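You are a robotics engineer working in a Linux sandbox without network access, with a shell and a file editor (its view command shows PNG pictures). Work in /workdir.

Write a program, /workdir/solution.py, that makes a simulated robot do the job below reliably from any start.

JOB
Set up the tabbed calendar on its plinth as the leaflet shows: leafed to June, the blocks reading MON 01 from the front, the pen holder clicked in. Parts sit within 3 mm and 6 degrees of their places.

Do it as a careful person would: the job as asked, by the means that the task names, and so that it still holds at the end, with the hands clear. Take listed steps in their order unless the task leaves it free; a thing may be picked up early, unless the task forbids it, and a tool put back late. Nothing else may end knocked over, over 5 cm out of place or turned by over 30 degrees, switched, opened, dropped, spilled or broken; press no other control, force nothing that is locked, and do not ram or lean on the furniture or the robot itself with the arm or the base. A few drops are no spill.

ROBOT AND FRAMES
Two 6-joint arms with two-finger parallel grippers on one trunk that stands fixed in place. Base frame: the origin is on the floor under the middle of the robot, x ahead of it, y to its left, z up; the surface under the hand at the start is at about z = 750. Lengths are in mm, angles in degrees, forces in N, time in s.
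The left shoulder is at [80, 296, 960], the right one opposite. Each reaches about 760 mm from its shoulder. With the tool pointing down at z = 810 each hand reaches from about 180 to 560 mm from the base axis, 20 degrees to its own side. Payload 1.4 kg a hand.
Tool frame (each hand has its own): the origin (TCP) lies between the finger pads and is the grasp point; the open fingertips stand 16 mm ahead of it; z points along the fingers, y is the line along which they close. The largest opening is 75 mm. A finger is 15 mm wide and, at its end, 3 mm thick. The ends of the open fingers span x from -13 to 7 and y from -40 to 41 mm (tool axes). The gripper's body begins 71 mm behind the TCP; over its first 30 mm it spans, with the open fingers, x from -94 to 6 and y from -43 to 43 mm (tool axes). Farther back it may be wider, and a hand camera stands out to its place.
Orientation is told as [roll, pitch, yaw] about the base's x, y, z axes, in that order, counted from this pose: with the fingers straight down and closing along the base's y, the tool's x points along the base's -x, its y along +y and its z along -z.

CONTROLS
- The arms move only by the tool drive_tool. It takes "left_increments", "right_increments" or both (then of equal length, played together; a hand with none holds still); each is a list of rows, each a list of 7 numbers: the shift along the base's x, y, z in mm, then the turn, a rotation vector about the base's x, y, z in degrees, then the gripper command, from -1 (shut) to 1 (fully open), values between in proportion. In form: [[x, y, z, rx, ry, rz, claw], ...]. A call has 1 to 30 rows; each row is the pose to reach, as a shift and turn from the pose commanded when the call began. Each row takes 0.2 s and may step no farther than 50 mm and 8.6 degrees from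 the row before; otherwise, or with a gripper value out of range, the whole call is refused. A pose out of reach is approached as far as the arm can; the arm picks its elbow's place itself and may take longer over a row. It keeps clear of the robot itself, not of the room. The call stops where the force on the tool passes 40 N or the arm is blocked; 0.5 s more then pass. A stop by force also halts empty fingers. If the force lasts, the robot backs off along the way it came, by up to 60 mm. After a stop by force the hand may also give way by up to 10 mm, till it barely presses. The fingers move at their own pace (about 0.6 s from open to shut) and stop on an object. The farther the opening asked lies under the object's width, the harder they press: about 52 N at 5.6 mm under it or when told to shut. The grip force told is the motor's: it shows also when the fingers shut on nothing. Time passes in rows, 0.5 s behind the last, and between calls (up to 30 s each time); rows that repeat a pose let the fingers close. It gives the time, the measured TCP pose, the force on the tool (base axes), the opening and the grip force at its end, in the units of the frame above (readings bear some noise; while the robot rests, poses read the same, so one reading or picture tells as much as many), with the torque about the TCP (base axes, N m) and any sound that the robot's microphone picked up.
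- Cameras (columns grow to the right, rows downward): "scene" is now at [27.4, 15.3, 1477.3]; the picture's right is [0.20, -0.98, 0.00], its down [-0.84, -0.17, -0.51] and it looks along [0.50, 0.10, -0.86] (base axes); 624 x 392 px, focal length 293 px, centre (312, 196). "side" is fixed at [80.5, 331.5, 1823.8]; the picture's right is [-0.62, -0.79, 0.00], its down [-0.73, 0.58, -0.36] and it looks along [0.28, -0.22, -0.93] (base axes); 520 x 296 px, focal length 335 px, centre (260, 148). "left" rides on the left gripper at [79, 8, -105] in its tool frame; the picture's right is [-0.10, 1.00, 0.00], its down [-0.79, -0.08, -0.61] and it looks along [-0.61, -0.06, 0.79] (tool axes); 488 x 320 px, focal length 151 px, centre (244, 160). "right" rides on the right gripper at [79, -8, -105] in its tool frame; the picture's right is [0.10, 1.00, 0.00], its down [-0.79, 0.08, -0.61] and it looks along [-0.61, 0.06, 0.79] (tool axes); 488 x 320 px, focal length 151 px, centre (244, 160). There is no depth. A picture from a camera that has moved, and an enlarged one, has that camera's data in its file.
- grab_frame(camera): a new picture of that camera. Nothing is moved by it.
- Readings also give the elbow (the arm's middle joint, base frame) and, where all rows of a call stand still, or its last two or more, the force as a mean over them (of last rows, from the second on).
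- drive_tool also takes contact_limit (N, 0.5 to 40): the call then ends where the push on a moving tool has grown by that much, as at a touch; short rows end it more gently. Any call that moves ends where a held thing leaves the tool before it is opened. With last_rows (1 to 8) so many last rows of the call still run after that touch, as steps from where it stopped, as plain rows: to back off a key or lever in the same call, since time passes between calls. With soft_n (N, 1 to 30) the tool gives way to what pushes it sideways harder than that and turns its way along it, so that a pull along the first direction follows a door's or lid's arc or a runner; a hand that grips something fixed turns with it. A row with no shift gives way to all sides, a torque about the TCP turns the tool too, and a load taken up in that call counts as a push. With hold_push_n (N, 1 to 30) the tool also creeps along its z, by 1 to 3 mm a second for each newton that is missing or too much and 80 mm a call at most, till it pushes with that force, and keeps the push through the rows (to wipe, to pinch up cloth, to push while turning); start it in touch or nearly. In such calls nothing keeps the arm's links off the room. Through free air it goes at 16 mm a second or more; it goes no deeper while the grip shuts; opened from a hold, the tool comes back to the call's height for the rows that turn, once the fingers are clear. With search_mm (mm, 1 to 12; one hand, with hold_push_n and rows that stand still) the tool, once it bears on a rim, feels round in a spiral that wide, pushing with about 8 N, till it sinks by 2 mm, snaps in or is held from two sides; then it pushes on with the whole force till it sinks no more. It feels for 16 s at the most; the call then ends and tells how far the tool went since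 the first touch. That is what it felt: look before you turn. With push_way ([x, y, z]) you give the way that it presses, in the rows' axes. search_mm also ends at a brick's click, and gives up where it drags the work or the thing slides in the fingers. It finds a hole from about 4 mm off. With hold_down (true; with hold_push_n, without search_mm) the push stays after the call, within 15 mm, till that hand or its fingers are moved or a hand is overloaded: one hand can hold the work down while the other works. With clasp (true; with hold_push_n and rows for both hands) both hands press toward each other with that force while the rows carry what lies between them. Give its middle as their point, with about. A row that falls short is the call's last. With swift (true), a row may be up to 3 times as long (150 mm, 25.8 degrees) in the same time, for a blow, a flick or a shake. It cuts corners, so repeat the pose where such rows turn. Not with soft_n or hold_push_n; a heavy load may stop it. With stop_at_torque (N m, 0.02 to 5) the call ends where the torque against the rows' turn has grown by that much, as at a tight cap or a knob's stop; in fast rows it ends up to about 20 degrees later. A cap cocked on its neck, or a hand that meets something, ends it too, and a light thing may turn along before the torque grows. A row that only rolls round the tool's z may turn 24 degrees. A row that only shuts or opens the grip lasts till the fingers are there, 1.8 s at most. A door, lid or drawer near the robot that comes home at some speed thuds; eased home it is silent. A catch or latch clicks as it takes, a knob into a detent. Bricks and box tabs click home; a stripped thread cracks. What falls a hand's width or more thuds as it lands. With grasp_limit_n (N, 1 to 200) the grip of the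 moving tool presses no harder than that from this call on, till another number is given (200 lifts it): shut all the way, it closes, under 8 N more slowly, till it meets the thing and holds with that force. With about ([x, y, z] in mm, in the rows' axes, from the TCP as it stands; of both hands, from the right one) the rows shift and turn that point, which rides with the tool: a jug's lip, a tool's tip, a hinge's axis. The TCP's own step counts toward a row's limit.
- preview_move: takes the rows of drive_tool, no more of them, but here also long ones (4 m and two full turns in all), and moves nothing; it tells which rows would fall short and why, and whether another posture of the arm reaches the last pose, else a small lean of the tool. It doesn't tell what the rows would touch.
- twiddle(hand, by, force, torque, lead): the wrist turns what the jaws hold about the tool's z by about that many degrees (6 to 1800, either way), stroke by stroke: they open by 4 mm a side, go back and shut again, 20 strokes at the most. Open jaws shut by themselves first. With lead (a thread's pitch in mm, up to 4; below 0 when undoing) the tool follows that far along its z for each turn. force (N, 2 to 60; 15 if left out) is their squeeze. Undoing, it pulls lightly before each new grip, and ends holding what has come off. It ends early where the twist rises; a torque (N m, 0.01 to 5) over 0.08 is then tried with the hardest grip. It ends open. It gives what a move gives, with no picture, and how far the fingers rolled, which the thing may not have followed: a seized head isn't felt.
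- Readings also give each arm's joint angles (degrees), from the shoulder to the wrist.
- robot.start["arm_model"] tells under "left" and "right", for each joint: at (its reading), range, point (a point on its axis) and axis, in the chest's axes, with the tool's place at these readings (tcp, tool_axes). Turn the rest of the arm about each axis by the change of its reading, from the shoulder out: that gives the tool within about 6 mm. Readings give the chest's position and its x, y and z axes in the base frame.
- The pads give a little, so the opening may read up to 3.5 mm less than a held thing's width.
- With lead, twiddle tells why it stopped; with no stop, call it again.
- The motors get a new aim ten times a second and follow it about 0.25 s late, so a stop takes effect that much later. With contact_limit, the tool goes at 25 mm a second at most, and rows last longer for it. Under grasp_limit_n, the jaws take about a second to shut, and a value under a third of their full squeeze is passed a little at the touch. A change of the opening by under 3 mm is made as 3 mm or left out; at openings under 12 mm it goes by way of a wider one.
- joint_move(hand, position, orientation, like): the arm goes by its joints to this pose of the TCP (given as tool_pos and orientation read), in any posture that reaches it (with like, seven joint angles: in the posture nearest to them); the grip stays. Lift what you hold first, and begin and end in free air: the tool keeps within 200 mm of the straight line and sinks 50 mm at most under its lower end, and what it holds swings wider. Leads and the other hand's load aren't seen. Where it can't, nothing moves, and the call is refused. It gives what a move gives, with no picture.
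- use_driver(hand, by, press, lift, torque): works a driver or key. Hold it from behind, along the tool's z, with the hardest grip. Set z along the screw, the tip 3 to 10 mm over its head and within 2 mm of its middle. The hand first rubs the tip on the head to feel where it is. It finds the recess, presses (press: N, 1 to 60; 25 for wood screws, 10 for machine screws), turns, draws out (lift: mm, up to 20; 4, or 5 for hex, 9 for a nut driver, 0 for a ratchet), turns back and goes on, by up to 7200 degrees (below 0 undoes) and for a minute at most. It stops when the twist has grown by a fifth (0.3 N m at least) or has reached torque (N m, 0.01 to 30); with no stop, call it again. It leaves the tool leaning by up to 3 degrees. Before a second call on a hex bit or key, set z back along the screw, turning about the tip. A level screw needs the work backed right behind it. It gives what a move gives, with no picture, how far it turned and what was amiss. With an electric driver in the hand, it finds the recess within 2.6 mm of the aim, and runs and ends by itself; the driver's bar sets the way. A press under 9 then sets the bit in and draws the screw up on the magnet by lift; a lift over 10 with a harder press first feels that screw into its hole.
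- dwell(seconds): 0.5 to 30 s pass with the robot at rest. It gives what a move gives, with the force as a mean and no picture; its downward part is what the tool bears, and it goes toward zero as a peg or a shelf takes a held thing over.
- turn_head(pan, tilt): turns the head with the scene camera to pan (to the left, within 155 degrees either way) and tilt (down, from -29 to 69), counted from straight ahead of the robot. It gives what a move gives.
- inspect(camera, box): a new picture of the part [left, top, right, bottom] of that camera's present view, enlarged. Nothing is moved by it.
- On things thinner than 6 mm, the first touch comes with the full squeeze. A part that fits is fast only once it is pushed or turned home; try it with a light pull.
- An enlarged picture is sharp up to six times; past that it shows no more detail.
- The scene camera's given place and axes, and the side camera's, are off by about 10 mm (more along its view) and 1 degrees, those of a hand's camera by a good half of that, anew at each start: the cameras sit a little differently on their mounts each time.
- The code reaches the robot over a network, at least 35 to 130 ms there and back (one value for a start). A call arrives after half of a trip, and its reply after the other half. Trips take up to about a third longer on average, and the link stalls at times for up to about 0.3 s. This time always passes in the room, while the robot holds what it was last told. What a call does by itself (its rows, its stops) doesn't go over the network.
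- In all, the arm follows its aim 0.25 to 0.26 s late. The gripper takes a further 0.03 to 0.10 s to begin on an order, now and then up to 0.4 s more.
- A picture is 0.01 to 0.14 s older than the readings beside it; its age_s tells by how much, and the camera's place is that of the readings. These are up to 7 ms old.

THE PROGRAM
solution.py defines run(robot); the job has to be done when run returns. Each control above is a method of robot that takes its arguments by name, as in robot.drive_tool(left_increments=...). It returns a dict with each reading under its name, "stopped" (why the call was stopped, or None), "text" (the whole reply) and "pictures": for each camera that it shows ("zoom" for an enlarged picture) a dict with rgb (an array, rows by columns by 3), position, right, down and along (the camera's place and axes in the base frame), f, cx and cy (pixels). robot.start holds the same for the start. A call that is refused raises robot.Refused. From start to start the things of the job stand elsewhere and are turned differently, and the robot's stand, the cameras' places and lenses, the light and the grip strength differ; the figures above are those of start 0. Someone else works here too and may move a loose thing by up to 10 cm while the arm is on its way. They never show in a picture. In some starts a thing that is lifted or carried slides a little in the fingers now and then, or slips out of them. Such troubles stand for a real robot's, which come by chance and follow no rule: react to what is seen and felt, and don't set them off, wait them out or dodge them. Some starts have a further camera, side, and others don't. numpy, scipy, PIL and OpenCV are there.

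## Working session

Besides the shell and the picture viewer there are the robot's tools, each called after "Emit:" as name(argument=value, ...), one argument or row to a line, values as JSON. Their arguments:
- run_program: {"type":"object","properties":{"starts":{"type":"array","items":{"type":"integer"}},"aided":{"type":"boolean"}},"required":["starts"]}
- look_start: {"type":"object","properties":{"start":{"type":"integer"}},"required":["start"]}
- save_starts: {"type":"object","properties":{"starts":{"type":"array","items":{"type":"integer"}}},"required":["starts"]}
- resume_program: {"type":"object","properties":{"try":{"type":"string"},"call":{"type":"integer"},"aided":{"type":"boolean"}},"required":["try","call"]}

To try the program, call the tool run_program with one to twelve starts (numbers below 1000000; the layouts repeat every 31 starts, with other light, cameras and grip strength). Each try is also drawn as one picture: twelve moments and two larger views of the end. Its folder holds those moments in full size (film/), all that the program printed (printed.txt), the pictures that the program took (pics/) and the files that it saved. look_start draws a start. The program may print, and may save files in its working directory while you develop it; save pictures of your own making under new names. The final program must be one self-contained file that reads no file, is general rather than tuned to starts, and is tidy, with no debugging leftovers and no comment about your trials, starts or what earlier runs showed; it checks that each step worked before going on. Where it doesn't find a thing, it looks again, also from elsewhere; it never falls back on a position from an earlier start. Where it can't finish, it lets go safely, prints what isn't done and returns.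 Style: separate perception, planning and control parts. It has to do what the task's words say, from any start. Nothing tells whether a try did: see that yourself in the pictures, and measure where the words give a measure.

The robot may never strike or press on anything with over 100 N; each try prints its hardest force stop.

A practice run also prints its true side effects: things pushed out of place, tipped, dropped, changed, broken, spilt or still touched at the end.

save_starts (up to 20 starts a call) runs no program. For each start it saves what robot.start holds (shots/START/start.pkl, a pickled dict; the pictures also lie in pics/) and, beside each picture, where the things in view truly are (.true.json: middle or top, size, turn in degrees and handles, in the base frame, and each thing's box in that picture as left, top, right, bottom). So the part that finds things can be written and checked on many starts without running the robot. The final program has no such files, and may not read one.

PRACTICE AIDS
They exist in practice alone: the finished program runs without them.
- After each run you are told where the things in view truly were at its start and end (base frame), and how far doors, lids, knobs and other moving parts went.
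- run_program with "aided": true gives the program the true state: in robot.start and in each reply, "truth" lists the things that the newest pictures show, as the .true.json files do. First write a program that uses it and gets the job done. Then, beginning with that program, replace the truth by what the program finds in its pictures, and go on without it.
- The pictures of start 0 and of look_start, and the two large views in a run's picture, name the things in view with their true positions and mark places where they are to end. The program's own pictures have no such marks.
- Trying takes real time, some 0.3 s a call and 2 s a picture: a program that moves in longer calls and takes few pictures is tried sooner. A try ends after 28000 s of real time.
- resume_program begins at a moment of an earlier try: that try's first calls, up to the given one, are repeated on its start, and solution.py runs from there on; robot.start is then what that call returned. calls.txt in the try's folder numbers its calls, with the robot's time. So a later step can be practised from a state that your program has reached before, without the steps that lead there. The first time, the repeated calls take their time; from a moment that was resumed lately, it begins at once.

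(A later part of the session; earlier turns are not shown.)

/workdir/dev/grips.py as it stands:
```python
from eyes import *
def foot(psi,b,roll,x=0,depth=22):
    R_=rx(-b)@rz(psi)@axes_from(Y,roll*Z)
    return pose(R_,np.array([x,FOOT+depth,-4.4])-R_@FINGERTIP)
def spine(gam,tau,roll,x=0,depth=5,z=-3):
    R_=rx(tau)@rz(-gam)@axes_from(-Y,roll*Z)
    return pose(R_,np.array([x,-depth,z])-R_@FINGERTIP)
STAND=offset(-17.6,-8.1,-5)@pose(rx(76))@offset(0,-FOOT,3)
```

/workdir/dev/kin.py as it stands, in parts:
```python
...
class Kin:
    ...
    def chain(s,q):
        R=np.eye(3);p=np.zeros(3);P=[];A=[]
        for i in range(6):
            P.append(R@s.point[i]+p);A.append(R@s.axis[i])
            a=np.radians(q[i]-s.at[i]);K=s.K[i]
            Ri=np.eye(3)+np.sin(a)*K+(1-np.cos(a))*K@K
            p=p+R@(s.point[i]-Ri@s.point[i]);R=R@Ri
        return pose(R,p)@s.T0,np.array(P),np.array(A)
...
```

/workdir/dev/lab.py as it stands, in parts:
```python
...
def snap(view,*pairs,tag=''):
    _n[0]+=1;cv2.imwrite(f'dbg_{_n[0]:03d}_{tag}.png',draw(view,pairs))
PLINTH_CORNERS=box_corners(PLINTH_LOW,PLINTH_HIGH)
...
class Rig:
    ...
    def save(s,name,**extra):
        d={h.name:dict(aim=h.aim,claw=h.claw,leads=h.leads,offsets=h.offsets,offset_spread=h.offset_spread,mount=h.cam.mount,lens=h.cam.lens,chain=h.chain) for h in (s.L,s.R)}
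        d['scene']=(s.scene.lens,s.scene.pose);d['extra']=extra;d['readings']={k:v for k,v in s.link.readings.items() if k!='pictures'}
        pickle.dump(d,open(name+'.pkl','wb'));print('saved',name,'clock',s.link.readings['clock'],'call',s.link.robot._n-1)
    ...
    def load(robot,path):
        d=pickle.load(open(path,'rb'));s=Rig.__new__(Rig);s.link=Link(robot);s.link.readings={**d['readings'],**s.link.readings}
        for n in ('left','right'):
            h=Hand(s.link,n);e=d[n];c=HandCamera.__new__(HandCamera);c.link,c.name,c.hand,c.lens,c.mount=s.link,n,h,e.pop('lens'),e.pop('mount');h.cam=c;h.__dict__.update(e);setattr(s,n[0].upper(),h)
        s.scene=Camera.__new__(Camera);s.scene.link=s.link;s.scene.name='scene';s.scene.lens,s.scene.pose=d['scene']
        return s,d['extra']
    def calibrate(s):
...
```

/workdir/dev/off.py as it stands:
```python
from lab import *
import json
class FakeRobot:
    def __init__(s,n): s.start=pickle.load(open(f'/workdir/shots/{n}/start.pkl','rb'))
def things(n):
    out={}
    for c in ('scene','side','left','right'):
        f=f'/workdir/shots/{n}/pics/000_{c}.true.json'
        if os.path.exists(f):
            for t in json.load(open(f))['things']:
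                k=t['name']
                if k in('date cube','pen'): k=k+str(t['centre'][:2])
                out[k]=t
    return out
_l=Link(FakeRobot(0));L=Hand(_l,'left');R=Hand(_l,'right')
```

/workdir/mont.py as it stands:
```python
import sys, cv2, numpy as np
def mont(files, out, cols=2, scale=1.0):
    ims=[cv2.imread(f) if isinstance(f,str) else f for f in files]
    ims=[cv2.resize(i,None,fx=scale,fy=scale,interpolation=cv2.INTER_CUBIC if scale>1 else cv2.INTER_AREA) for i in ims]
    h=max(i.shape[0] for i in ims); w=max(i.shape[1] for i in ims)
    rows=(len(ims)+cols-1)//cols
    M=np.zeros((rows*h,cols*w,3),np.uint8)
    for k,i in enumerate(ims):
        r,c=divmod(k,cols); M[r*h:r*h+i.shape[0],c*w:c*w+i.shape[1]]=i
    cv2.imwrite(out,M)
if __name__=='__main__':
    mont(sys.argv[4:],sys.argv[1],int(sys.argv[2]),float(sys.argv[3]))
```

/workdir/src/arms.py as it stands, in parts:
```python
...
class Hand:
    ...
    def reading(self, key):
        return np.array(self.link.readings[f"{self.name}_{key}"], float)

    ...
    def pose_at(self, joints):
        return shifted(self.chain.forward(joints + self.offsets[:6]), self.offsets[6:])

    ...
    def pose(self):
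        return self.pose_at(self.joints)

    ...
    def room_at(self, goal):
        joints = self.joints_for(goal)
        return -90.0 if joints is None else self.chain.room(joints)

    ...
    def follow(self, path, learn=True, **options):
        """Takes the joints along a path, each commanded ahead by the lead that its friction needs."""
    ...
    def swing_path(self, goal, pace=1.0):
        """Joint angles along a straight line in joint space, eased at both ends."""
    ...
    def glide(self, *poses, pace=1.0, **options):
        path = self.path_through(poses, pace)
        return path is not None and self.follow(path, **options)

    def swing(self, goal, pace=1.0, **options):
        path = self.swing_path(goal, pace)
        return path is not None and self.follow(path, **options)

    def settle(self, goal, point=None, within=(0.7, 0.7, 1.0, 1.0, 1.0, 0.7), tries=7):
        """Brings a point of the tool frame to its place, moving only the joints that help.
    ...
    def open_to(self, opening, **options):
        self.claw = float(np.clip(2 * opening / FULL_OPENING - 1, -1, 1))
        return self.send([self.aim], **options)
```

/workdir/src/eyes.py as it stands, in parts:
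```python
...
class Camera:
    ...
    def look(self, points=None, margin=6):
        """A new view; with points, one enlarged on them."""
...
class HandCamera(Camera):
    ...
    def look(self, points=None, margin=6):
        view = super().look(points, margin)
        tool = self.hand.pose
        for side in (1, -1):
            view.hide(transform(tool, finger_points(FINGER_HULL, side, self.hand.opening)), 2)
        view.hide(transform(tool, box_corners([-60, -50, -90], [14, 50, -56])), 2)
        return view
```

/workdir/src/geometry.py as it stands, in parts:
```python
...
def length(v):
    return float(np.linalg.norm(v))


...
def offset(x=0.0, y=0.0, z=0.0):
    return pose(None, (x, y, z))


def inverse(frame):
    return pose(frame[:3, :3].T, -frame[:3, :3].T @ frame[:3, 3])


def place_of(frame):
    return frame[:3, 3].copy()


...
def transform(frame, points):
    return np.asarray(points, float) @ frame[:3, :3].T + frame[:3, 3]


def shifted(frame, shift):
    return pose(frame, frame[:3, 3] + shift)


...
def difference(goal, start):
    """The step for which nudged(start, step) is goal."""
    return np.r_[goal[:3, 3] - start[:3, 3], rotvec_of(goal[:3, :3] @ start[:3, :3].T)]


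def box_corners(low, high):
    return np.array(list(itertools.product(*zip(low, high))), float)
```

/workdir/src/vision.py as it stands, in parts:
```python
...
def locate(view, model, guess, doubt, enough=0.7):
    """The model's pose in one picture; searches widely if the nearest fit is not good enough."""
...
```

Emit:
resume_program(
  try="012_start1",
  call=15,
  aided=true,
)

```text
start 1: the program ran to its end; ended at 57 s after 24 calls; force stops 0; side effects: set calendar is still touched; set calendar stand is still touched; picture: runs/014_start1/film.png
truly, at the start (base frame, mm): calendar plinth middle [446.0, 68.0, 764.0], turned -94.0 degrees; date cube middle [398.0, -157.0, 770.0], turned -68.0 degrees; tabbed calendar middle [426.0, 386.0, 794.0], turned -90.0 degrees; weekday block middle [357.0, -223.0, 770.0], turned -82.0 degrees; date cube middle [472.0, -331.0, 770.0], turned 153.0 degrees; desk pen middle [526.0, -244.0, 827.0], turned -90.0 degrees; pen holder middle [527.0, -186.0, 807.0], turned -90.0 degrees; desk pad middle [429.0, 86.0, 752.0], turned -90.0 degrees; pen middle [440.0, -610.0, 755.0], turned -10.0 degrees; back board middle [415.0, 386.0, 792.0], turned to -0.0 degrees (shut 0.0, open 28.0); tabbed january leaf middle [435.0, 384.0, 798.0], turned to -0.0 degrees (shut 0.0, open 329.0); tabbed march leaf middle [436.0, 384.0, 798.0], turned to -0.0 degrees (shut 0.0, open 329.0); tabbed may leaf middle [436.0, 384.0, 797.0], turned to -0.0 degrees (shut 0.0, open 329.0); tabbed july leaf middle [436.0, 384.0, 797.0], turned to -0.0 degrees (shut 0.0, open 329.0); tabbed september leaf middle [437.0, 384.0, 796.0], turned to -0.0 degrees (shut 0.0, open 329.0); pen middle [400.0, -655.0, 755.0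], turned 5.0 degrees
truly, at the end (base frame, mm): calendar plinth middle [446.0, 68.0, 764.0], turned -94.0 degrees; date cube middle [398.0, -157.0, 770.0], turned -68.0 degrees; tabbed calendar middle [415.0, -3.0, 942.0], turned -143.0 degrees; weekday block middle [357.0, -223.0, 770.0], turned -82.0 degrees; date cube middle [472.0, -331.0, 770.0], turned 153.0 degrees; desk pen middle [526.0, -244.0, 827.0], turned -90.0 degrees; pen holder middle [527.0, -186.0, 807.0], turned -90.0 degrees; back board middle [409.0, 6.0, 940.0], turned to -0.0 degrees (shut 0.0, open 28.0); tabbed february leaf middle [421.0, -10.0, 946.0], turned to -0.0 degrees (shut 0.0, open 329.0); tabbed april leaf middle [421.0, -10.0, 946.0], turned to -0.0 degrees (shut 0.0, open 329.0); tabbed june leaf middle [421.0, -10.0, 945.0], turned to -0.0 degrees (shut 0.0, open 329.0); tabbed august leaf middle [422.0, -10.0, 945.0], turned to -0.0 degrees (shut 0.0, open 329.0); tabbed october leaf middle [422.0, -11.0, 944.0], turned to -0.0 degrees (shut 0.0, open 329.0); tabbed december leaf middle [422.0, -11.0, 944.0], turned to -0.0 degrees (shut 0.0, open 329.0); tabbed january leaf middle [418.0, -12.0, 945.0], turned to -0.0 degrees (shut 0.0, open 329.0); tabbed march leaf middle [418.0, -12.0, 945.0], turned to -0.0 degrees (shut 0.0, open 329.0)
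truly, parts that move: back board turns from 0 (shut) to 28 (open) degrees: -0 at the start, -0 to -0 on the way, -0 at the end; tabbed january leaf turns from 0 (shut) to 329 (open) degrees: -0 at the start, -0 to -0 on the way, -0 at the end; tabbed march leaf turns from 0 (shut) to 329 (open) degrees: -0 at the start, -0 to -0 on the way, -0 at the end; tabbed may leaf turns from 0 (shut) to 329 (open) degrees: -0 at the start, -0 to -0 on the way, -0 at the end; tabbed july leaf turns from 0 (shut) to 329 (open) degrees: -0 at the start, -0 to -0 on the way, -0 at the end; tabbed september leaf turns from 0 (shut) to 329 (open) degrees: -0 at the start, -0 to -0 on the way, -0 at the end; tabbed february leaf turns from 0 (shut) to 329 (open) degrees: -0 at the start, -0 to -0 on the way, -0 at the end; tabbed april leaf turns from 0 (shut) to 329 (open) degrees: -0 at the start, -0 to -0 on the way, -0 at the end
0.9657954711094727 110 [-7.4  1.  -3.2  0.9  1.8 -0.4] [0.4 0.3 0.4 0.3 0.3 0.2]
True True True
0.655872849082485 55 [-2.5 -0.4 -3.8 -0.5  0.1 -0.2] [3.  3.2 0.7 0.3 0.3 0.8]
True True [ 0.1  0.8  0.4  0.2 -0.1 -0.3]
opening 4.3 [-1.1 -0.8  5.4] [-15.3  -3.4 -27.    2.7   7.4  -3.5]
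True 3.7
   T tabbed calendar [431.0, 384.0, 874.0] -93.0 29   
   T back board [420.0, 384.0, 877.0]   -0.0 [-0.06, -1.0, -0.02] [494.0, 381.0, 836.0]
True True True 3.7
   T tabbed calendar [415.0, -3.0, 942.0] -143.0 20   
   T back board [409.0, 6.0, 941.0]   -0.0 [-0.75, -0.56, -0.35] [460.0, -61.0, 938.0]
True
0.35740851649095684 33 [-9.1  6.8  3.  -6.2 -5.1 -3. ] [3.9 8.1 1.8 0.9 0.3 1.7]
saved handover clock 56.5 call 24
```

```bash
cd /workdir && python3 mont.py /tmp/a.png 2 1 runs/014_start1/dbg_004*.png $(ls runs/014_start1/pics/*zoom.png | tail -1); tail -3 runs/014_start1/calls.txt | cut -c1-200
```

```text
37 52.7 s drive_tool
38 56.5 s drive_tool
39 56.6 s grab_frame
```

View /tmp/a.png

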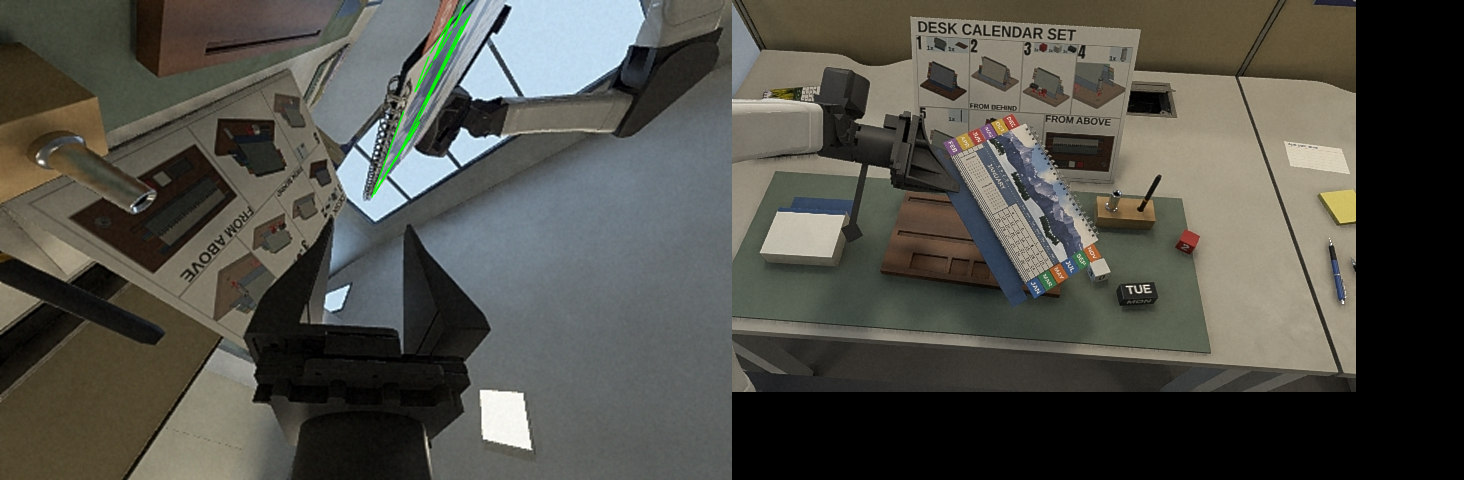

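```bash
cd /workdir && cat > /tmp/t.py <<'E'
from off import *
from grips import *
H=pose(rz(-140)@ry(20),[420,0,950])@offset(0,85,0)
for gam in (30,50,70):
  for tau in (50,70,90):
    for back in (80,120):
        T=H@spine(gam,tau,1,depth=30)@offset(0,0,-back)
        print(gam,tau,back,round(R.room_at(T)),transform(inverse(H)@T,[79,0,-105]))
for tau in (0,15,25,35): print(tau,R.room_at(H@spine(50,tau,1)),R.room_at(H@spine(65,tau,1)))
E
./py /tmp/t.py
```

```text
30 50 80 29 [171.5  55.5  98.9]
30 50 120 27 [191.5  77.8 125.5]
30 70 80 52 [171.5  15.5 122. ]
30 70 120 49 [191.5  27.4 154.6]
30 90 80 59 [171.5 -30.  130.1]
30 90 120 59 [191.5 -30.  164.7]
50 50 80 29 [206.7  12.7  47.9]
50 50 120 23 [237.3  29.2  67.5]
50 70 80 33 [206.7  -7.3  59.4]
50 70 120 31 [237.3   1.5  83.5]
50 90 80 29 [206.7 -30.   63.4]
50 90 120 26 [237.3 -30.   89.1]
70 50 80 -90 [216.9 -35.3  -9.4]
70 50 120 -90 [254.5 -26.5   1.1]
70 70 80 2 [216.9 -32.8 -10.8]
70 70 120 -90 [254.5 -28.2   2. ]
70 90 80 6 [216.9 -30.  -11.3]
70 90 120 1 [254.5 -30.    2.4]
0 -90.0 -90.0
15 -90.0 -90.0
25 19.54834978684717 -90.0
35 25.15722657703888 2.641893063691711
```

```bash
cd /workdir && cat > solution.py <<'E'
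import sys; sys.path.insert(0,'/workdir/dev')
from lab import *
from grips import *
def run(robot):
    g,ex=Rig.load(robot,'/workdir/runs/014_start1/handover.pkl');P=ex['P'];L,R=g.L,g.R
    Gr=foot(-40,0,-1,x=-55);H=L.pose@inverse(Gr)
    print(R.swing(H@spine(15,85,1,depth=50,x=-30)@offset(0,0,-110)))
    v=R.cam.look();f=locate(v,CALENDAR_EDGES,H,(10,10,10,3,3,3),0.7);snap(v,(CALENDAR_EDGES,f.frame),tag='right')
    print(f.support,f.count,difference(f.frame,H),f.spread);H=f.frame
    print('in hand',difference(inverse(H)@L.pose,Gr))
    R.open_to(44)
    S=lambda d:H@spine(50,35,1,depth=d,x=10,z=-1)
    print(R.swing(S(-45)))
    for d in (-10,-4,0,4,8,12):
        R.glide(S(d),pace=0.3);R.settle(S(d),tries=3);a=R.pose;l=L.pose
        v=R.cam.look(transform(a,box_corners([-20,-35,-10],[20,35,50])))
        R.open_to(0,grasp_limit_n=8);robot.dwell(seconds=0.6)
        v=R.cam.look(transform(a,box_corners([-20,-35,-10],[20,35,50])))
        print(d,'opening',R.opening,R.reading('grip_force'),transform(inverse(H)@R.pose,FINGERTIP),difference(L.pose,l))
        R.open_to(44)
    g.save('probed',P=P,H=H)
E
```

```text
(no output)
```

Emit:
resume_program(
  try="014_start1",
  call=39,
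)

```text
start 1: the program ran to its end; ended at 114 s after 53 calls; force stops 0; side effects: set calendar is still touched; set calendar stand is still touched; picture: runs/015_start1/film.png
truly, at the start (base frame, mm): calendar plinth middle [446.0, 68.0, 764.0], turned -94.0 degrees; date cube middle [398.0, -157.0, 770.0], turned -68.0 degrees; tabbed calendar middle [426.0, 386.0, 794.0], turned -90.0 degrees; weekday block middle [357.0, -223.0, 770.0], turned -82.0 degrees; date cube middle [472.0, -331.0, 770.0], turned 153.0 degrees; desk pen middle [526.0, -244.0, 827.0], turned -90.0 degrees; pen holder middle [527.0, -186.0, 807.0], turned -90.0 degrees; desk pad middle [429.0, 86.0, 752.0], turned -90.0 degrees; pen middle [440.0, -610.0, 755.0], turned -10.0 degrees; back board middle [415.0, 386.0, 792.0], turned to -0.0 degrees (shut 0.0, open 28.0); tabbed january leaf middle [435.0, 384.0, 798.0], turned to -0.0 degrees (shut 0.0, open 329.0); tabbed march leaf middle [436.0, 384.0, 798.0], turned to -0.0 degrees (shut 0.0, open 329.0); tabbed may leaf middle [436.0, 384.0, 797.0], turned to -0.0 degrees (shut 0.0, open 329.0); tabbed july leaf middle [436.0, 384.0, 797.0], turned to -0.0 degrees (shut 0.0, open 329.0); tabbed september leaf middle [437.0, 384.0, 796.0], turned to -0.0 degrees (shut 0.0, open 329.0); pen middle [400.0, -655.0, 755.0], turned 5.0 degrees
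truly, at the end (base frame, mm): calendar plinth middle [446.0, 68.0, 764.0], turned -94.0 degrees; date cube middle [398.0, -157.0, 770.0], turned -68.0 degrees; tabbed calendar middle [399.0, 2.0, 967.0], turned -147.0 degrees; weekday block middle [357.0, -223.0, 770.0], turned -82.0 degrees; date cube middle [472.0, -331.0, 770.0], turned 153.0 degrees; desk pen middle [526.0, -244.0, 827.0], turned -90.0 degrees; pen holder middle [527.0, -186.0, 807.0], turned -90.0 degrees; tabbed december leaf middle [406.0, -6.0, 970.0], turned to -0.0 degrees (shut 0.0, open 329.0); tabbed november leaf middle [403.0, -8.0, 969.0], turned to -0.0 degrees (shut 0.0, open 329.0); tabbed october leaf middle [406.0, -6.0, 970.0], turned to -0.0 degrees (shut 0.0, open 329.0); tabbed september leaf middle [403.0, -8.0, 969.0], turned to -0.0 degrees (shut 0.0, open 329.0); tabbed august leaf middle [406.0, -6.0, 970.0], turned to -0.0 degrees (shut 0.0, open 329.0); tabbed july leaf middle [403.0, -8.0, 970.0], turned to -0.0 degrees (shut 0.0, open 329.0); tabbed june leaf middle [405.0, -6.0, 971.0], turned to -0.0 degrees (shut 0.0, open 329.0); tabbed may leaf middle [402.0, -8.0, 970.0], turned to -0.0 degrees (shut 0.0, open 329.0); tabbed april leaf middle [405.0, -5.0, 971.0], turned to -0.0 degrees (shut 0.0, open 329.0)
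truly, parts that move: back board turns from 0 (shut) to 28 (open) degrees: -0 at the start, -0 to -0 on the way, -0 at the end; tabbed january leaf turns from 0 (shut) to 329 (open) degrees: -0 at the start, -0 to -0 on the way, -0 at the end; tabbed march leaf turns from 0 (shut) to 329 (open) degrees: -0 at the start, -0 to -0 on the way, -0 at the end; tabbed may leaf turns from 0 (shut) to 329 (open) degrees: -0 at the start, -0 to -0 on the way, -0 at the end; tabbed july leaf turns from 0 (shut) to 329 (open) degrees: -0 at the start, -0 to -0 on the way, -0 at the end; tabbed september leaf turns from 0 (shut) to 329 (open) degrees: -0 at the start, -0 to -0 on the way, -0 at the end; tabbed february leaf turns from 0 (shut) to 329 (open) degrees: -0 at the start, -0 to -0 on the way, -0 at the end; tabbed april leaf turns from 0 (shut) to 329 (open) degrees: -0 at the start, -0 to -0 on the way, -0 at the end
True
0.8285517010582435 64 [  1.3  14.5 -14.4   3.5   1.7  -2.2] [1.5 1.3 1.  0.5 0.4 0.2]
in hand [13.8  6.7  8.5  2.8 -1.   3.4]
True
-10 opening 0.0 18.9 [ 14.2 -11.5   1. ] [ 0.3 -1.4  1.2 -0.4 -1.  -0.4]
-4 opening 0.0 39.9 [ 9.4 -6.3  0.1] [ 1.9 -0.  -5.3  1.8 -0.2  0.7]
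0 opening 0.0 2.5 [ 11.8 -12.9   3.9] [ 2.7 -0.1 -4.6  1.6 -0.6  0.6]
4 opening 0.0 3.3 [ 10.2 -16.5  -3. ] [ 2.3 -0.8 -5.9  2.  -0.3  0.7]
8 opening 0.0 8.6 [ 10.3 -18.1   0. ] [ 3.3 -0.1 -6.3  2.2 -0.4  0.9]
12 opening 0.0 22.3 [ 10.9 -22.5  -1.3] [ 3.   0.1 -6.4  2.2 -0.3  1. ]
saved probed clock 113.9 call 53
```

```bash
cd /workdir && python3 mont.py /tmp/a.png 4 0.75 $(ls runs/015_start1/pics/*zoom.png) ; tail -1 runs/015_start1/calls.txt | cut -c1-200
```

```text
92 113.9 s drive_tool
```

View /tmp/a.png

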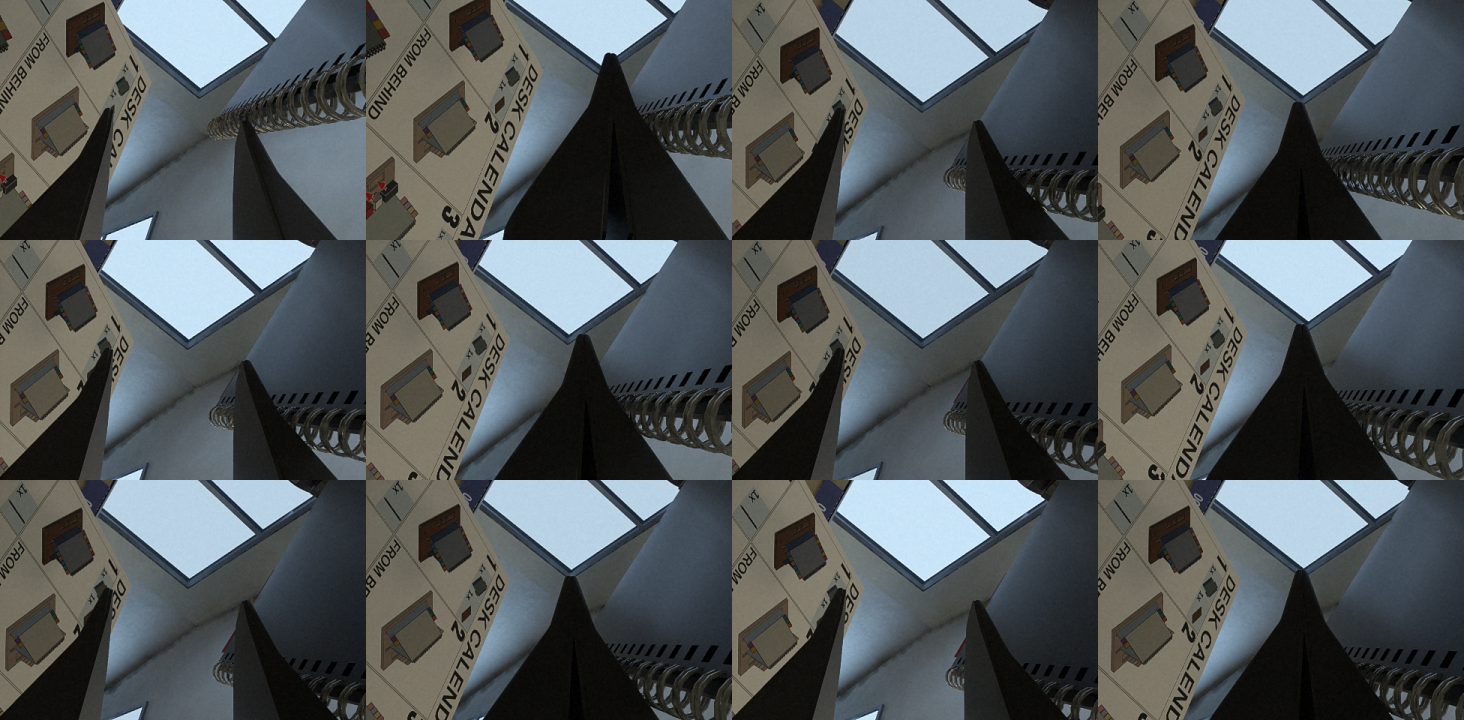

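```bash
cd /workdir && python3 mont.py /tmp/a.png 1 1.6 runs/015_start1/dbg_001*.png
```

```text
(no output)
```

View /tmp/a.png

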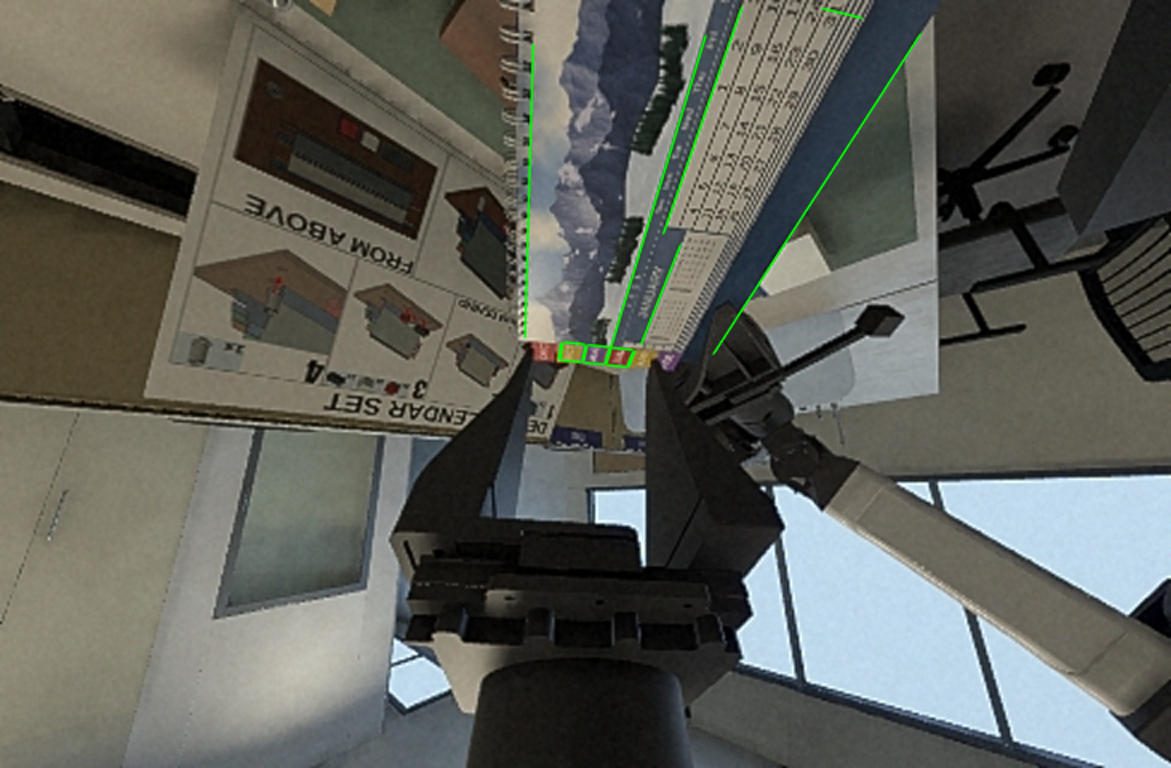

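```bash
cd /workdir && cat > /tmp/t.py <<'E'
from off import *
from grips import *
d=pickle.load(open('runs/015_start1/probed.pkl','rb'));H=d['extra']['H']
print('fit hinge',transform(H,HINGE),H[:3,0].round(2).tolist(),'centre',transform(H,[0,-81.5,-1]))
print('truth hinge (460,-61,938) axis -.75 -.56 -.35 centre 415,-3,942')
for n in ('left','right'): print(d[n]['offsets'],np.sqrt(np.diag(d[n]['offset_spread'])),d[n]['mount'][:3,3],d[n]['leads'])
d0=pickle.load(open('runs/014_start1/handover.pkl','rb'))
print(d0['readings']['right_joint angles'],d['readings']['right_joint angles'])
E
./py /tmp/t.py; cat runs/012_start1/printed.txt | head -12
```

```text
fit hinge [472.1 -42.8 929.8] [-0.75, -0.56, -0.35] centre [426.   14.  937.7]
truth hinge (460,-61,938) axis -.75 -.56 -.35 centre 415,-3,942
[ 0.6  0.4  0.9  2.6  4.2 -1.6  9.1 -6.6  1.2] [0.6 0.6 0.8 0.8 0.3 0.6 3.2 4.1 4.1] [  82.5    5.  -113.7] [[-0.3 -1.2 -1.6 -0.4 -3.7 -0.7]
 [ 0.3  0.2 -0.6  0.3 -2.5  0.3]]
[-0.9  0.6  0.9  3.  -0.5  1.7  7.9  2.2  3.4] [0.6 0.6 0.8 0.8 0.3 0.6 4.2 4.1 4.5] [  88.1  -11.6 -115.1] [[ 1.3 -1.1 -0.6 -1.9 -2.7  0.5]
 [ 2.5  0.5  0.4 -0.6 -1.4  1.4]]
[-3.8, 20.7, 0.0, 129.6, -43.9, 15.0, 29.3] [12.2, 32.9, 0.0, 128.4, -71.3, 31.2, 47.1]
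left mount True [  82.5    5.  -113.7]
right mount True [  88.1  -11.6 -115.1]
left 0.94 240 [  7.1 -20.9  12.4  -5.4  -1.5   1.5]
left 0.91 155 [ 0.2 -6.   3.2 -0.9 -0.4 -0.2]
[ 0.6  0.4  0.9  2.6  4.2 -1.6  9.1 -6.6  1.2]
right 0.91 235 [ 8.3 20.7  8.8  2.1 -3.6  2.3]
right 0.81 146 [-0.4 -1.4  4.2  0.3 -0.4  0.2]
[-0.9  0.6  0.9  3.  -0.5  1.7  7.9  2.2  3.4]
saved calibrated clock 27.3 call 15
[-0.42 -1.82  0.15] 7 True [ 0.4  -0.65  1.15  0.34 -0.18 -0.28] down [1.02 0.92 1.48] seen [ 4.37 -3.53  0.41 -0.06  0.35 -0.05]
[-0.26 -0.48  0.41] 0 True [-0.27 -0.52  0.41 -0.14  0.02 -0.05] down [-0.39  1.03  0.68] seen [ 3.05 -5.08  0.55 -0.06 -0.03  0.06]
[-1.21 -1.79 -1.47] 7 True [-0.43 -0.84 -1.15  0.08  0.25 -0.13] down [-0.21 -0.7  -1.65] seen [ 3.44 -2.13  0.64 -0.12 -0.05 -0.08]
```

```bash
cd /workdir && cat > solution.py <<'E'
import sys; sys.path.insert(0,'/workdir/dev')
from lab import *
BALLS=np.array([[0,40,10,12],[0,-40,10,12],[-44,0,-85,60],[79,0,-105,28],[-44,0,-150,45],[-44,0,-220,50]],float)
def clear(h,q):
    p=transform(h.pose_at(q),BALLS[:,:3]);r=BALLS[:,3]
    return (p[:,2]-r).min()>905 and (p[:,0]+r).max()<610 and (np.abs(p[:,1])+r).max()<640 and (p[:,0]-r).min()>150
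def run(robot):
    g=Rig(robot);g.calibrate();P=g.P;rng=np.random.default_rng(1);log=[]
    for h,sg in ((g.R,-1),(g.L,1)):
        n=0;t0=time.time()
        for _ in range(200000):
            q=rng.uniform(h.chain.low+8,h.chain.high-8);q[0]=rng.uniform(-60,60);q[1]=rng.uniform(-20,70);q[2]=rng.uniform(50,150)
            T=h.pose_at(q);cam=T@h.cam.mount;d=transform(inverse(cam),place_of(P));e=place_of(cam)-place_of(P)
            if not(170<length(d)<380 and d[2]>0 and abs(d[0]/d[2])<0.9 and -0.7<d[1]/d[2]<0.1 and e[2]/length(e)>0.55 and clear(h,q)): continue
            path=h.swing_path(T)
            if path is None or np.abs(path[-1]-q).max()>1 or not all(clear(h,x) for x in path[2:]): continue
            if not h.follow(path): print('halt',h.halted);continue
            v=h.cam.look(transform(P,PLINTH_CORNERS),30);f=locate(v,PLINTH_EDGES,P,(15,15,12,2,2,3))
            print(h.name,h.joints,round(f.support,2),f.count,difference(P@inverse(f.frame)@h.pose,h.pose))
            log.append(dict(hand=h.name,q=h.joints,before=path[-2],true=P@inverse(f.frame)@h.pose,support=f.support,count=f.count,spread=f.spread,aim=h.aim,offsets=h.offsets.copy(),force=h.reading('force')))
            n+=1
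            if n==26: break
        h.glide(shifted(h.pose,[0,0,40]));h.swing(pose(TOOL_DOWN,[260,sg*520,1030]))
    pickle.dump(dict(log=log,P=P,chains={h.name:h.chain for h in (g.L,g.R)},mounts={h.name:h.cam.mount for h in (g.L,g.R)}),open('log.pkl','wb'))
E
sed -i 's/^            print(h.name,h.joints/            if 0: print(h.name,h.joints/' solution.py
```

```text
(no output)
```

Emit:
run_program(
  starts=[1,7],
  aided=true,
)

```text
start 1: the program ran to its end; ended at 248 s after 140 calls; force stops 0; side effects: none; picture: runs/016_start1/film.png
truly, at the start (base frame, mm): calendar plinth middle [446.0, 68.0, 764.0], turned -94.0 degrees; date cube middle [398.0, -157.0, 770.0], turned -68.0 degrees; tabbed calendar middle [426.0, 386.0, 794.0], turned -90.0 degrees; weekday block middle [357.0, -223.0, 770.0], turned -82.0 degrees; date cube middle [472.0, -331.0, 770.0], turned 153.0 degrees; desk pen middle [526.0, -244.0, 827.0], turned -90.0 degrees; pen holder middle [527.0, -186.0, 807.0], turned -90.0 degrees; desk pad middle [429.0, 86.0, 752.0], turned -90.0 degrees; pen middle [440.0, -610.0, 755.0], turned -10.0 degrees; back board middle [415.0, 386.0, 792.0], turned to -0.0 degrees (shut 0.0, open 28.0); tabbed january leaf middle [435.0, 384.0, 798.0], turned to -0.0 degrees (shut 0.0, open 329.0); tabbed march leaf middle [436.0, 384.0, 798.0], turned to -0.0 degrees (shut 0.0, open 329.0); tabbed may leaf middle [436.0, 384.0, 797.0], turned to -0.0 degrees (shut 0.0, open 329.0); tabbed july leaf middle [436.0, 384.0, 797.0], turned to -0.0 degrees (shut 0.0, open 329.0); tabbed september leaf middle [437.0, 384.0, 796.0], turned to -0.0 degrees (shut 0.0, open 329.0); pen middle [400.0, -655.0, 755.0], turned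 5.0 degrees
truly, at the end (base frame, mm): calendar plinth middle [446.0, 68.0, 764.0], turned -94.0 degrees; date cube middle [398.0, -157.0, 770.0], turned -68.0 degrees; tabbed calendar middle [426.0, 386.0, 794.0], turned -90.0 degrees; weekday block middle [357.0, -223.0, 770.0], turned -82.0 degrees; date cube middle [472.0, -331.0, 770.0], turned 153.0 degrees; desk pen middle [526.0, -244.0, 827.0], turned -90.0 degrees; pen holder middle [527.0, -186.0, 807.0], turned -90.0 degrees; back board middle [415.0, 386.0, 792.0], turned to -0.0 degrees (shut 0.0, open 28.0); tabbed february leaf middle [435.0, 388.0, 798.0], turned to -0.0 degrees (shut 0.0, open 329.0); tabbed april leaf middle [436.0, 388.0, 798.0], turned to -0.0 degrees (shut 0.0, open 329.0); tabbed june leaf middle [436.0, 388.0, 797.0], turned to -0.0 degrees (shut 0.0, open 329.0); tabbed january leaf middle [435.0, 384.0, 798.0], turned to -0.0 degrees (shut 0.0, open 329.0); tabbed august leaf middle [436.0, 388.0, 797.0], turned to -0.0 degrees (shut 0.0, open 329.0); tabbed march leaf middle [436.0, 384.0, 798.0], turned to -0.0 degrees (shut 0.0, open 329.0); tabbed october leaf middle [437.0, 388.0, 796.0], turned to -0.0 degrees (shut 0.0, open 329.0); tabbed may leaf middle [436.0, 384.0, 797.0], turned to -0.0 degrees (shut 0.0, open 329.0)
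truly, parts that move: back board turns from 0 (shut) to 28 (open) degrees: -0 at the start, -0 to -0 on the way, -0 at the end; tabbed january leaf turns from 0 (shut) to 329 (open) degrees: -0 at the start, -0 to -0 on the way, -0 at the end; tabbed march leaf turns from 0 (shut) to 329 (open) degrees: -0 at the start, -0 to -0 on the way, -0 at the end; tabbed may leaf turns from 0 (shut) to 329 (open) degrees: -0 at the start, -0 to -0 on the way, -0 at the end; tabbed july leaf turns from 0 (shut) to 329 (open) degrees: -0 at the start, -0 to -0 on the way, -0 at the end; tabbed september leaf turns from 0 (shut) to 329 (open) degrees: -0 at the start, -0 to -0 on the way, -0 at the end; tabbed february leaf turns from 0 (shut) to 329 (open) degrees: -0 at the start, -0 to -0 on the way, -0 at the end; tabbed april leaf turns from 0 (shut) to 329 (open) degrees: -0 at the start, -0 to -0 on the way, -0 at the end
left mount True [  82.5    5.  -113.7]
right mount True [  88.1  -11.6 -115.1]
left 0.94 237 [  7.4 -20.7  12.5  -5.4  -1.5   1.5]
left 0.91 155 [-0.  -6.2  2.8 -1.1 -0.3 -0.2]
[ 0.6  0.4  0.9  2.6  4.2 -1.7  9.  -7.   1.4]
right 0.9 232 [ 8.6 20.8  9.1  2.1 -3.7  2.3]
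right 0.93 172 [-0.4  4.8  3.8  0.5 -0.2  0.2]
[-0.6  0.4  1.   3.1 -0.4  1.9  9.9 -1.9  2.7]

start 7: the program ran to its end; ended at 195 s after 106 calls; force stops 0; side effects: none; picture: runs/016_start7/film.png
truly, at the start (base frame, mm): calendar plinth middle [459.0, 45.0, 764.0], turned -90.0 degrees; date cube middle [275.0, 0.0, 770.0], turned 40.0 degrees; tabbed calendar middle [428.0, 382.0, 794.0], turned -90.0 degrees; weekday block middle [354.0, -212.0, 770.0], turned 173.0 degrees; date cube middle [295.0, -82.0, 770.0], turned 81.0 degrees; desk pen middle [529.0, -248.0, 827.0], turned -90.0 degrees; pen holder middle [530.0, -190.0, 807.0], turned -90.0 degrees; pen middle [440.0, -560.0, 755.0], turned -10.0 degrees; pen middle [400.0, -605.0, 755.0], turned 5.0 degrees; desk pad middle [431.0, 82.0, 752.0], turned -90.0 degrees; highlighter middle [420.0, -655.0, 759.0], turned -4.0 degrees; back board middle [417.0, 382.0, 792.0], turned to -0.0 degrees (shut 0.0, open 28.0); tabbed january leaf middle [437.0, 380.0, 798.0], turned to -0.0 degrees (shut 0.0, open 329.0); tabbed march leaf middle [437.0, 380.0, 798.0], turned to -0.0 degrees (shut 0.0, open 329.0); tabbed may leaf middle [437.0, 380.0, 797.0], turned to -0.0 degrees (shut 0.0, open 329.0); tabbed july leaf middle [438.0, 380.0, 797.0], turned to -0.0 degrees (shut 0.0, open 329.0)
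truly, at the end (base frame, mm): calendar plinth middle [459.0, 45.0, 764.0], turned -90.0 degrees; date cube middle [275.0, 0.0, 770.0], turned 40.0 degrees; tabbed calendar middle [428.0, 382.0, 794.0], turned -90.0 degrees; weekday block middle [354.0, -212.0, 770.0], turned 173.0 degrees; date cube middle [295.0, -82.0, 770.0], turned 81.0 degrees; desk pen middle [529.0, -248.0, 827.0], turned -90.0 degrees; pen holder middle [530.0, -190.0, 807.0], turned -90.0 degrees; desk pad middle [431.0, 82.0, 752.0], turned -90.0 degrees; back board middle [417.0, 382.0, 792.0], turned to -0.0 degrees (shut 0.0, open 28.0); tabbed january leaf middle [437.0, 380.0, 798.0], turned to -0.0 degrees (shut 0.0, open 329.0); tabbed march leaf middle [437.0, 380.0, 798.0], turned to -0.0 degrees (shut 0.0, open 329.0); tabbed may leaf middle [437.0, 380.0, 797.0], turned to -0.0 degrees (shut 0.0, open 329.0); tabbed july leaf middle [438.0, 380.0, 797.0], turned to -0.0 degrees (shut 0.0, open 329.0); tabbed september leaf middle [438.0, 380.0, 796.0], turned to -0.0 degrees (shut 0.0, open 329.0); tabbed november leaf middle [438.0, 380.0, 796.0], turned to -0.0 degrees (shut 0.0, open 329.0); tabbed february leaf middle [437.0, 384.0, 798.0], turned to -0.0 degrees (shut 0.0, open 329.0)
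truly, parts that move: back board turns from 0 (shut) to 28 (open) degrees: -0 at the start, -0 to -0 on the way, -0 at the end; tabbed january leaf turns from 0 (shut) to 329 (open) degrees: -0 at the start, -0 to -0 on the way, -0 at the end; tabbed march leaf turns from 0 (shut) to 329 (open) degrees: -0 at the start, -0 to -0 on the way, -0 at the end; tabbed may leaf turns from 0 (shut) to 329 (open) degrees: -0 at the start, -0 to -0 on the way, -0 at the end; tabbed july leaf turns from 0 (shut) to 329 (open) degrees: -0 at the start, -0 to -0 on the way, -0 at the end; tabbed february leaf turns from 0 (shut) to 329 (open) degrees: -0 at the start, -0 to -0 on the way, -0 at the end; tabbed april leaf turns from 0 (shut) to 329 (open) degrees: -0 at the start, -0 to -0 on the way, -0 at the end; tabbed june leaf turns from 0 (shut) to 329 (open) degrees: -0 at the start, -0 to -0 on the way, -0 at the end
left mount True [  76.2    9.2 -102.1]
right mount True [  81.4    1.9 -106. ]
left 0.93 234 [14.  -4.3  4.1 -0.4 -2.7  3.3]
left 0.91 147 [-3.1 -2.3  2.4 -0.6  0.3 -0. ]
[-0.5  0.2  0.5  1.7 -1.2 -3.6  5.9 -0.7  1.3]
right 0.96 256 [ -7.2 -22.6  -7.1  -2.1   4.6  -1.5]
right 0.97 167 [-10.3   1.9   3.8   0.1   0.8   0.1]
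[ -0.4  -0.5  -0.8  -3.6   1.   -2.2 -21.    9.2  -7.5]
halt left hand out of reach, approached as far as the arm can
halt left hand out of reach, approached as far as the arm can
halt left hand out of reach, approached as far as the arm can
halt left hand out of reach, approached as far as the arm can
halt left hand out of reach, approached as far as the arm can
halt left hand out of reach, approached as far as the arm can
halt left hand out of reach, approached as far as the arm can
halt left hand out of reach, approached as far as the arm can
halt left hand out of reach, approached as far as the arm can
halt left hand out of reach, approached as far as the arm can
halt left hand out of reach, approached as far as the arm can
halt left hand out of reach, approached as far as the arm can
halt left hand out of reach, approached as far as the arm can
```

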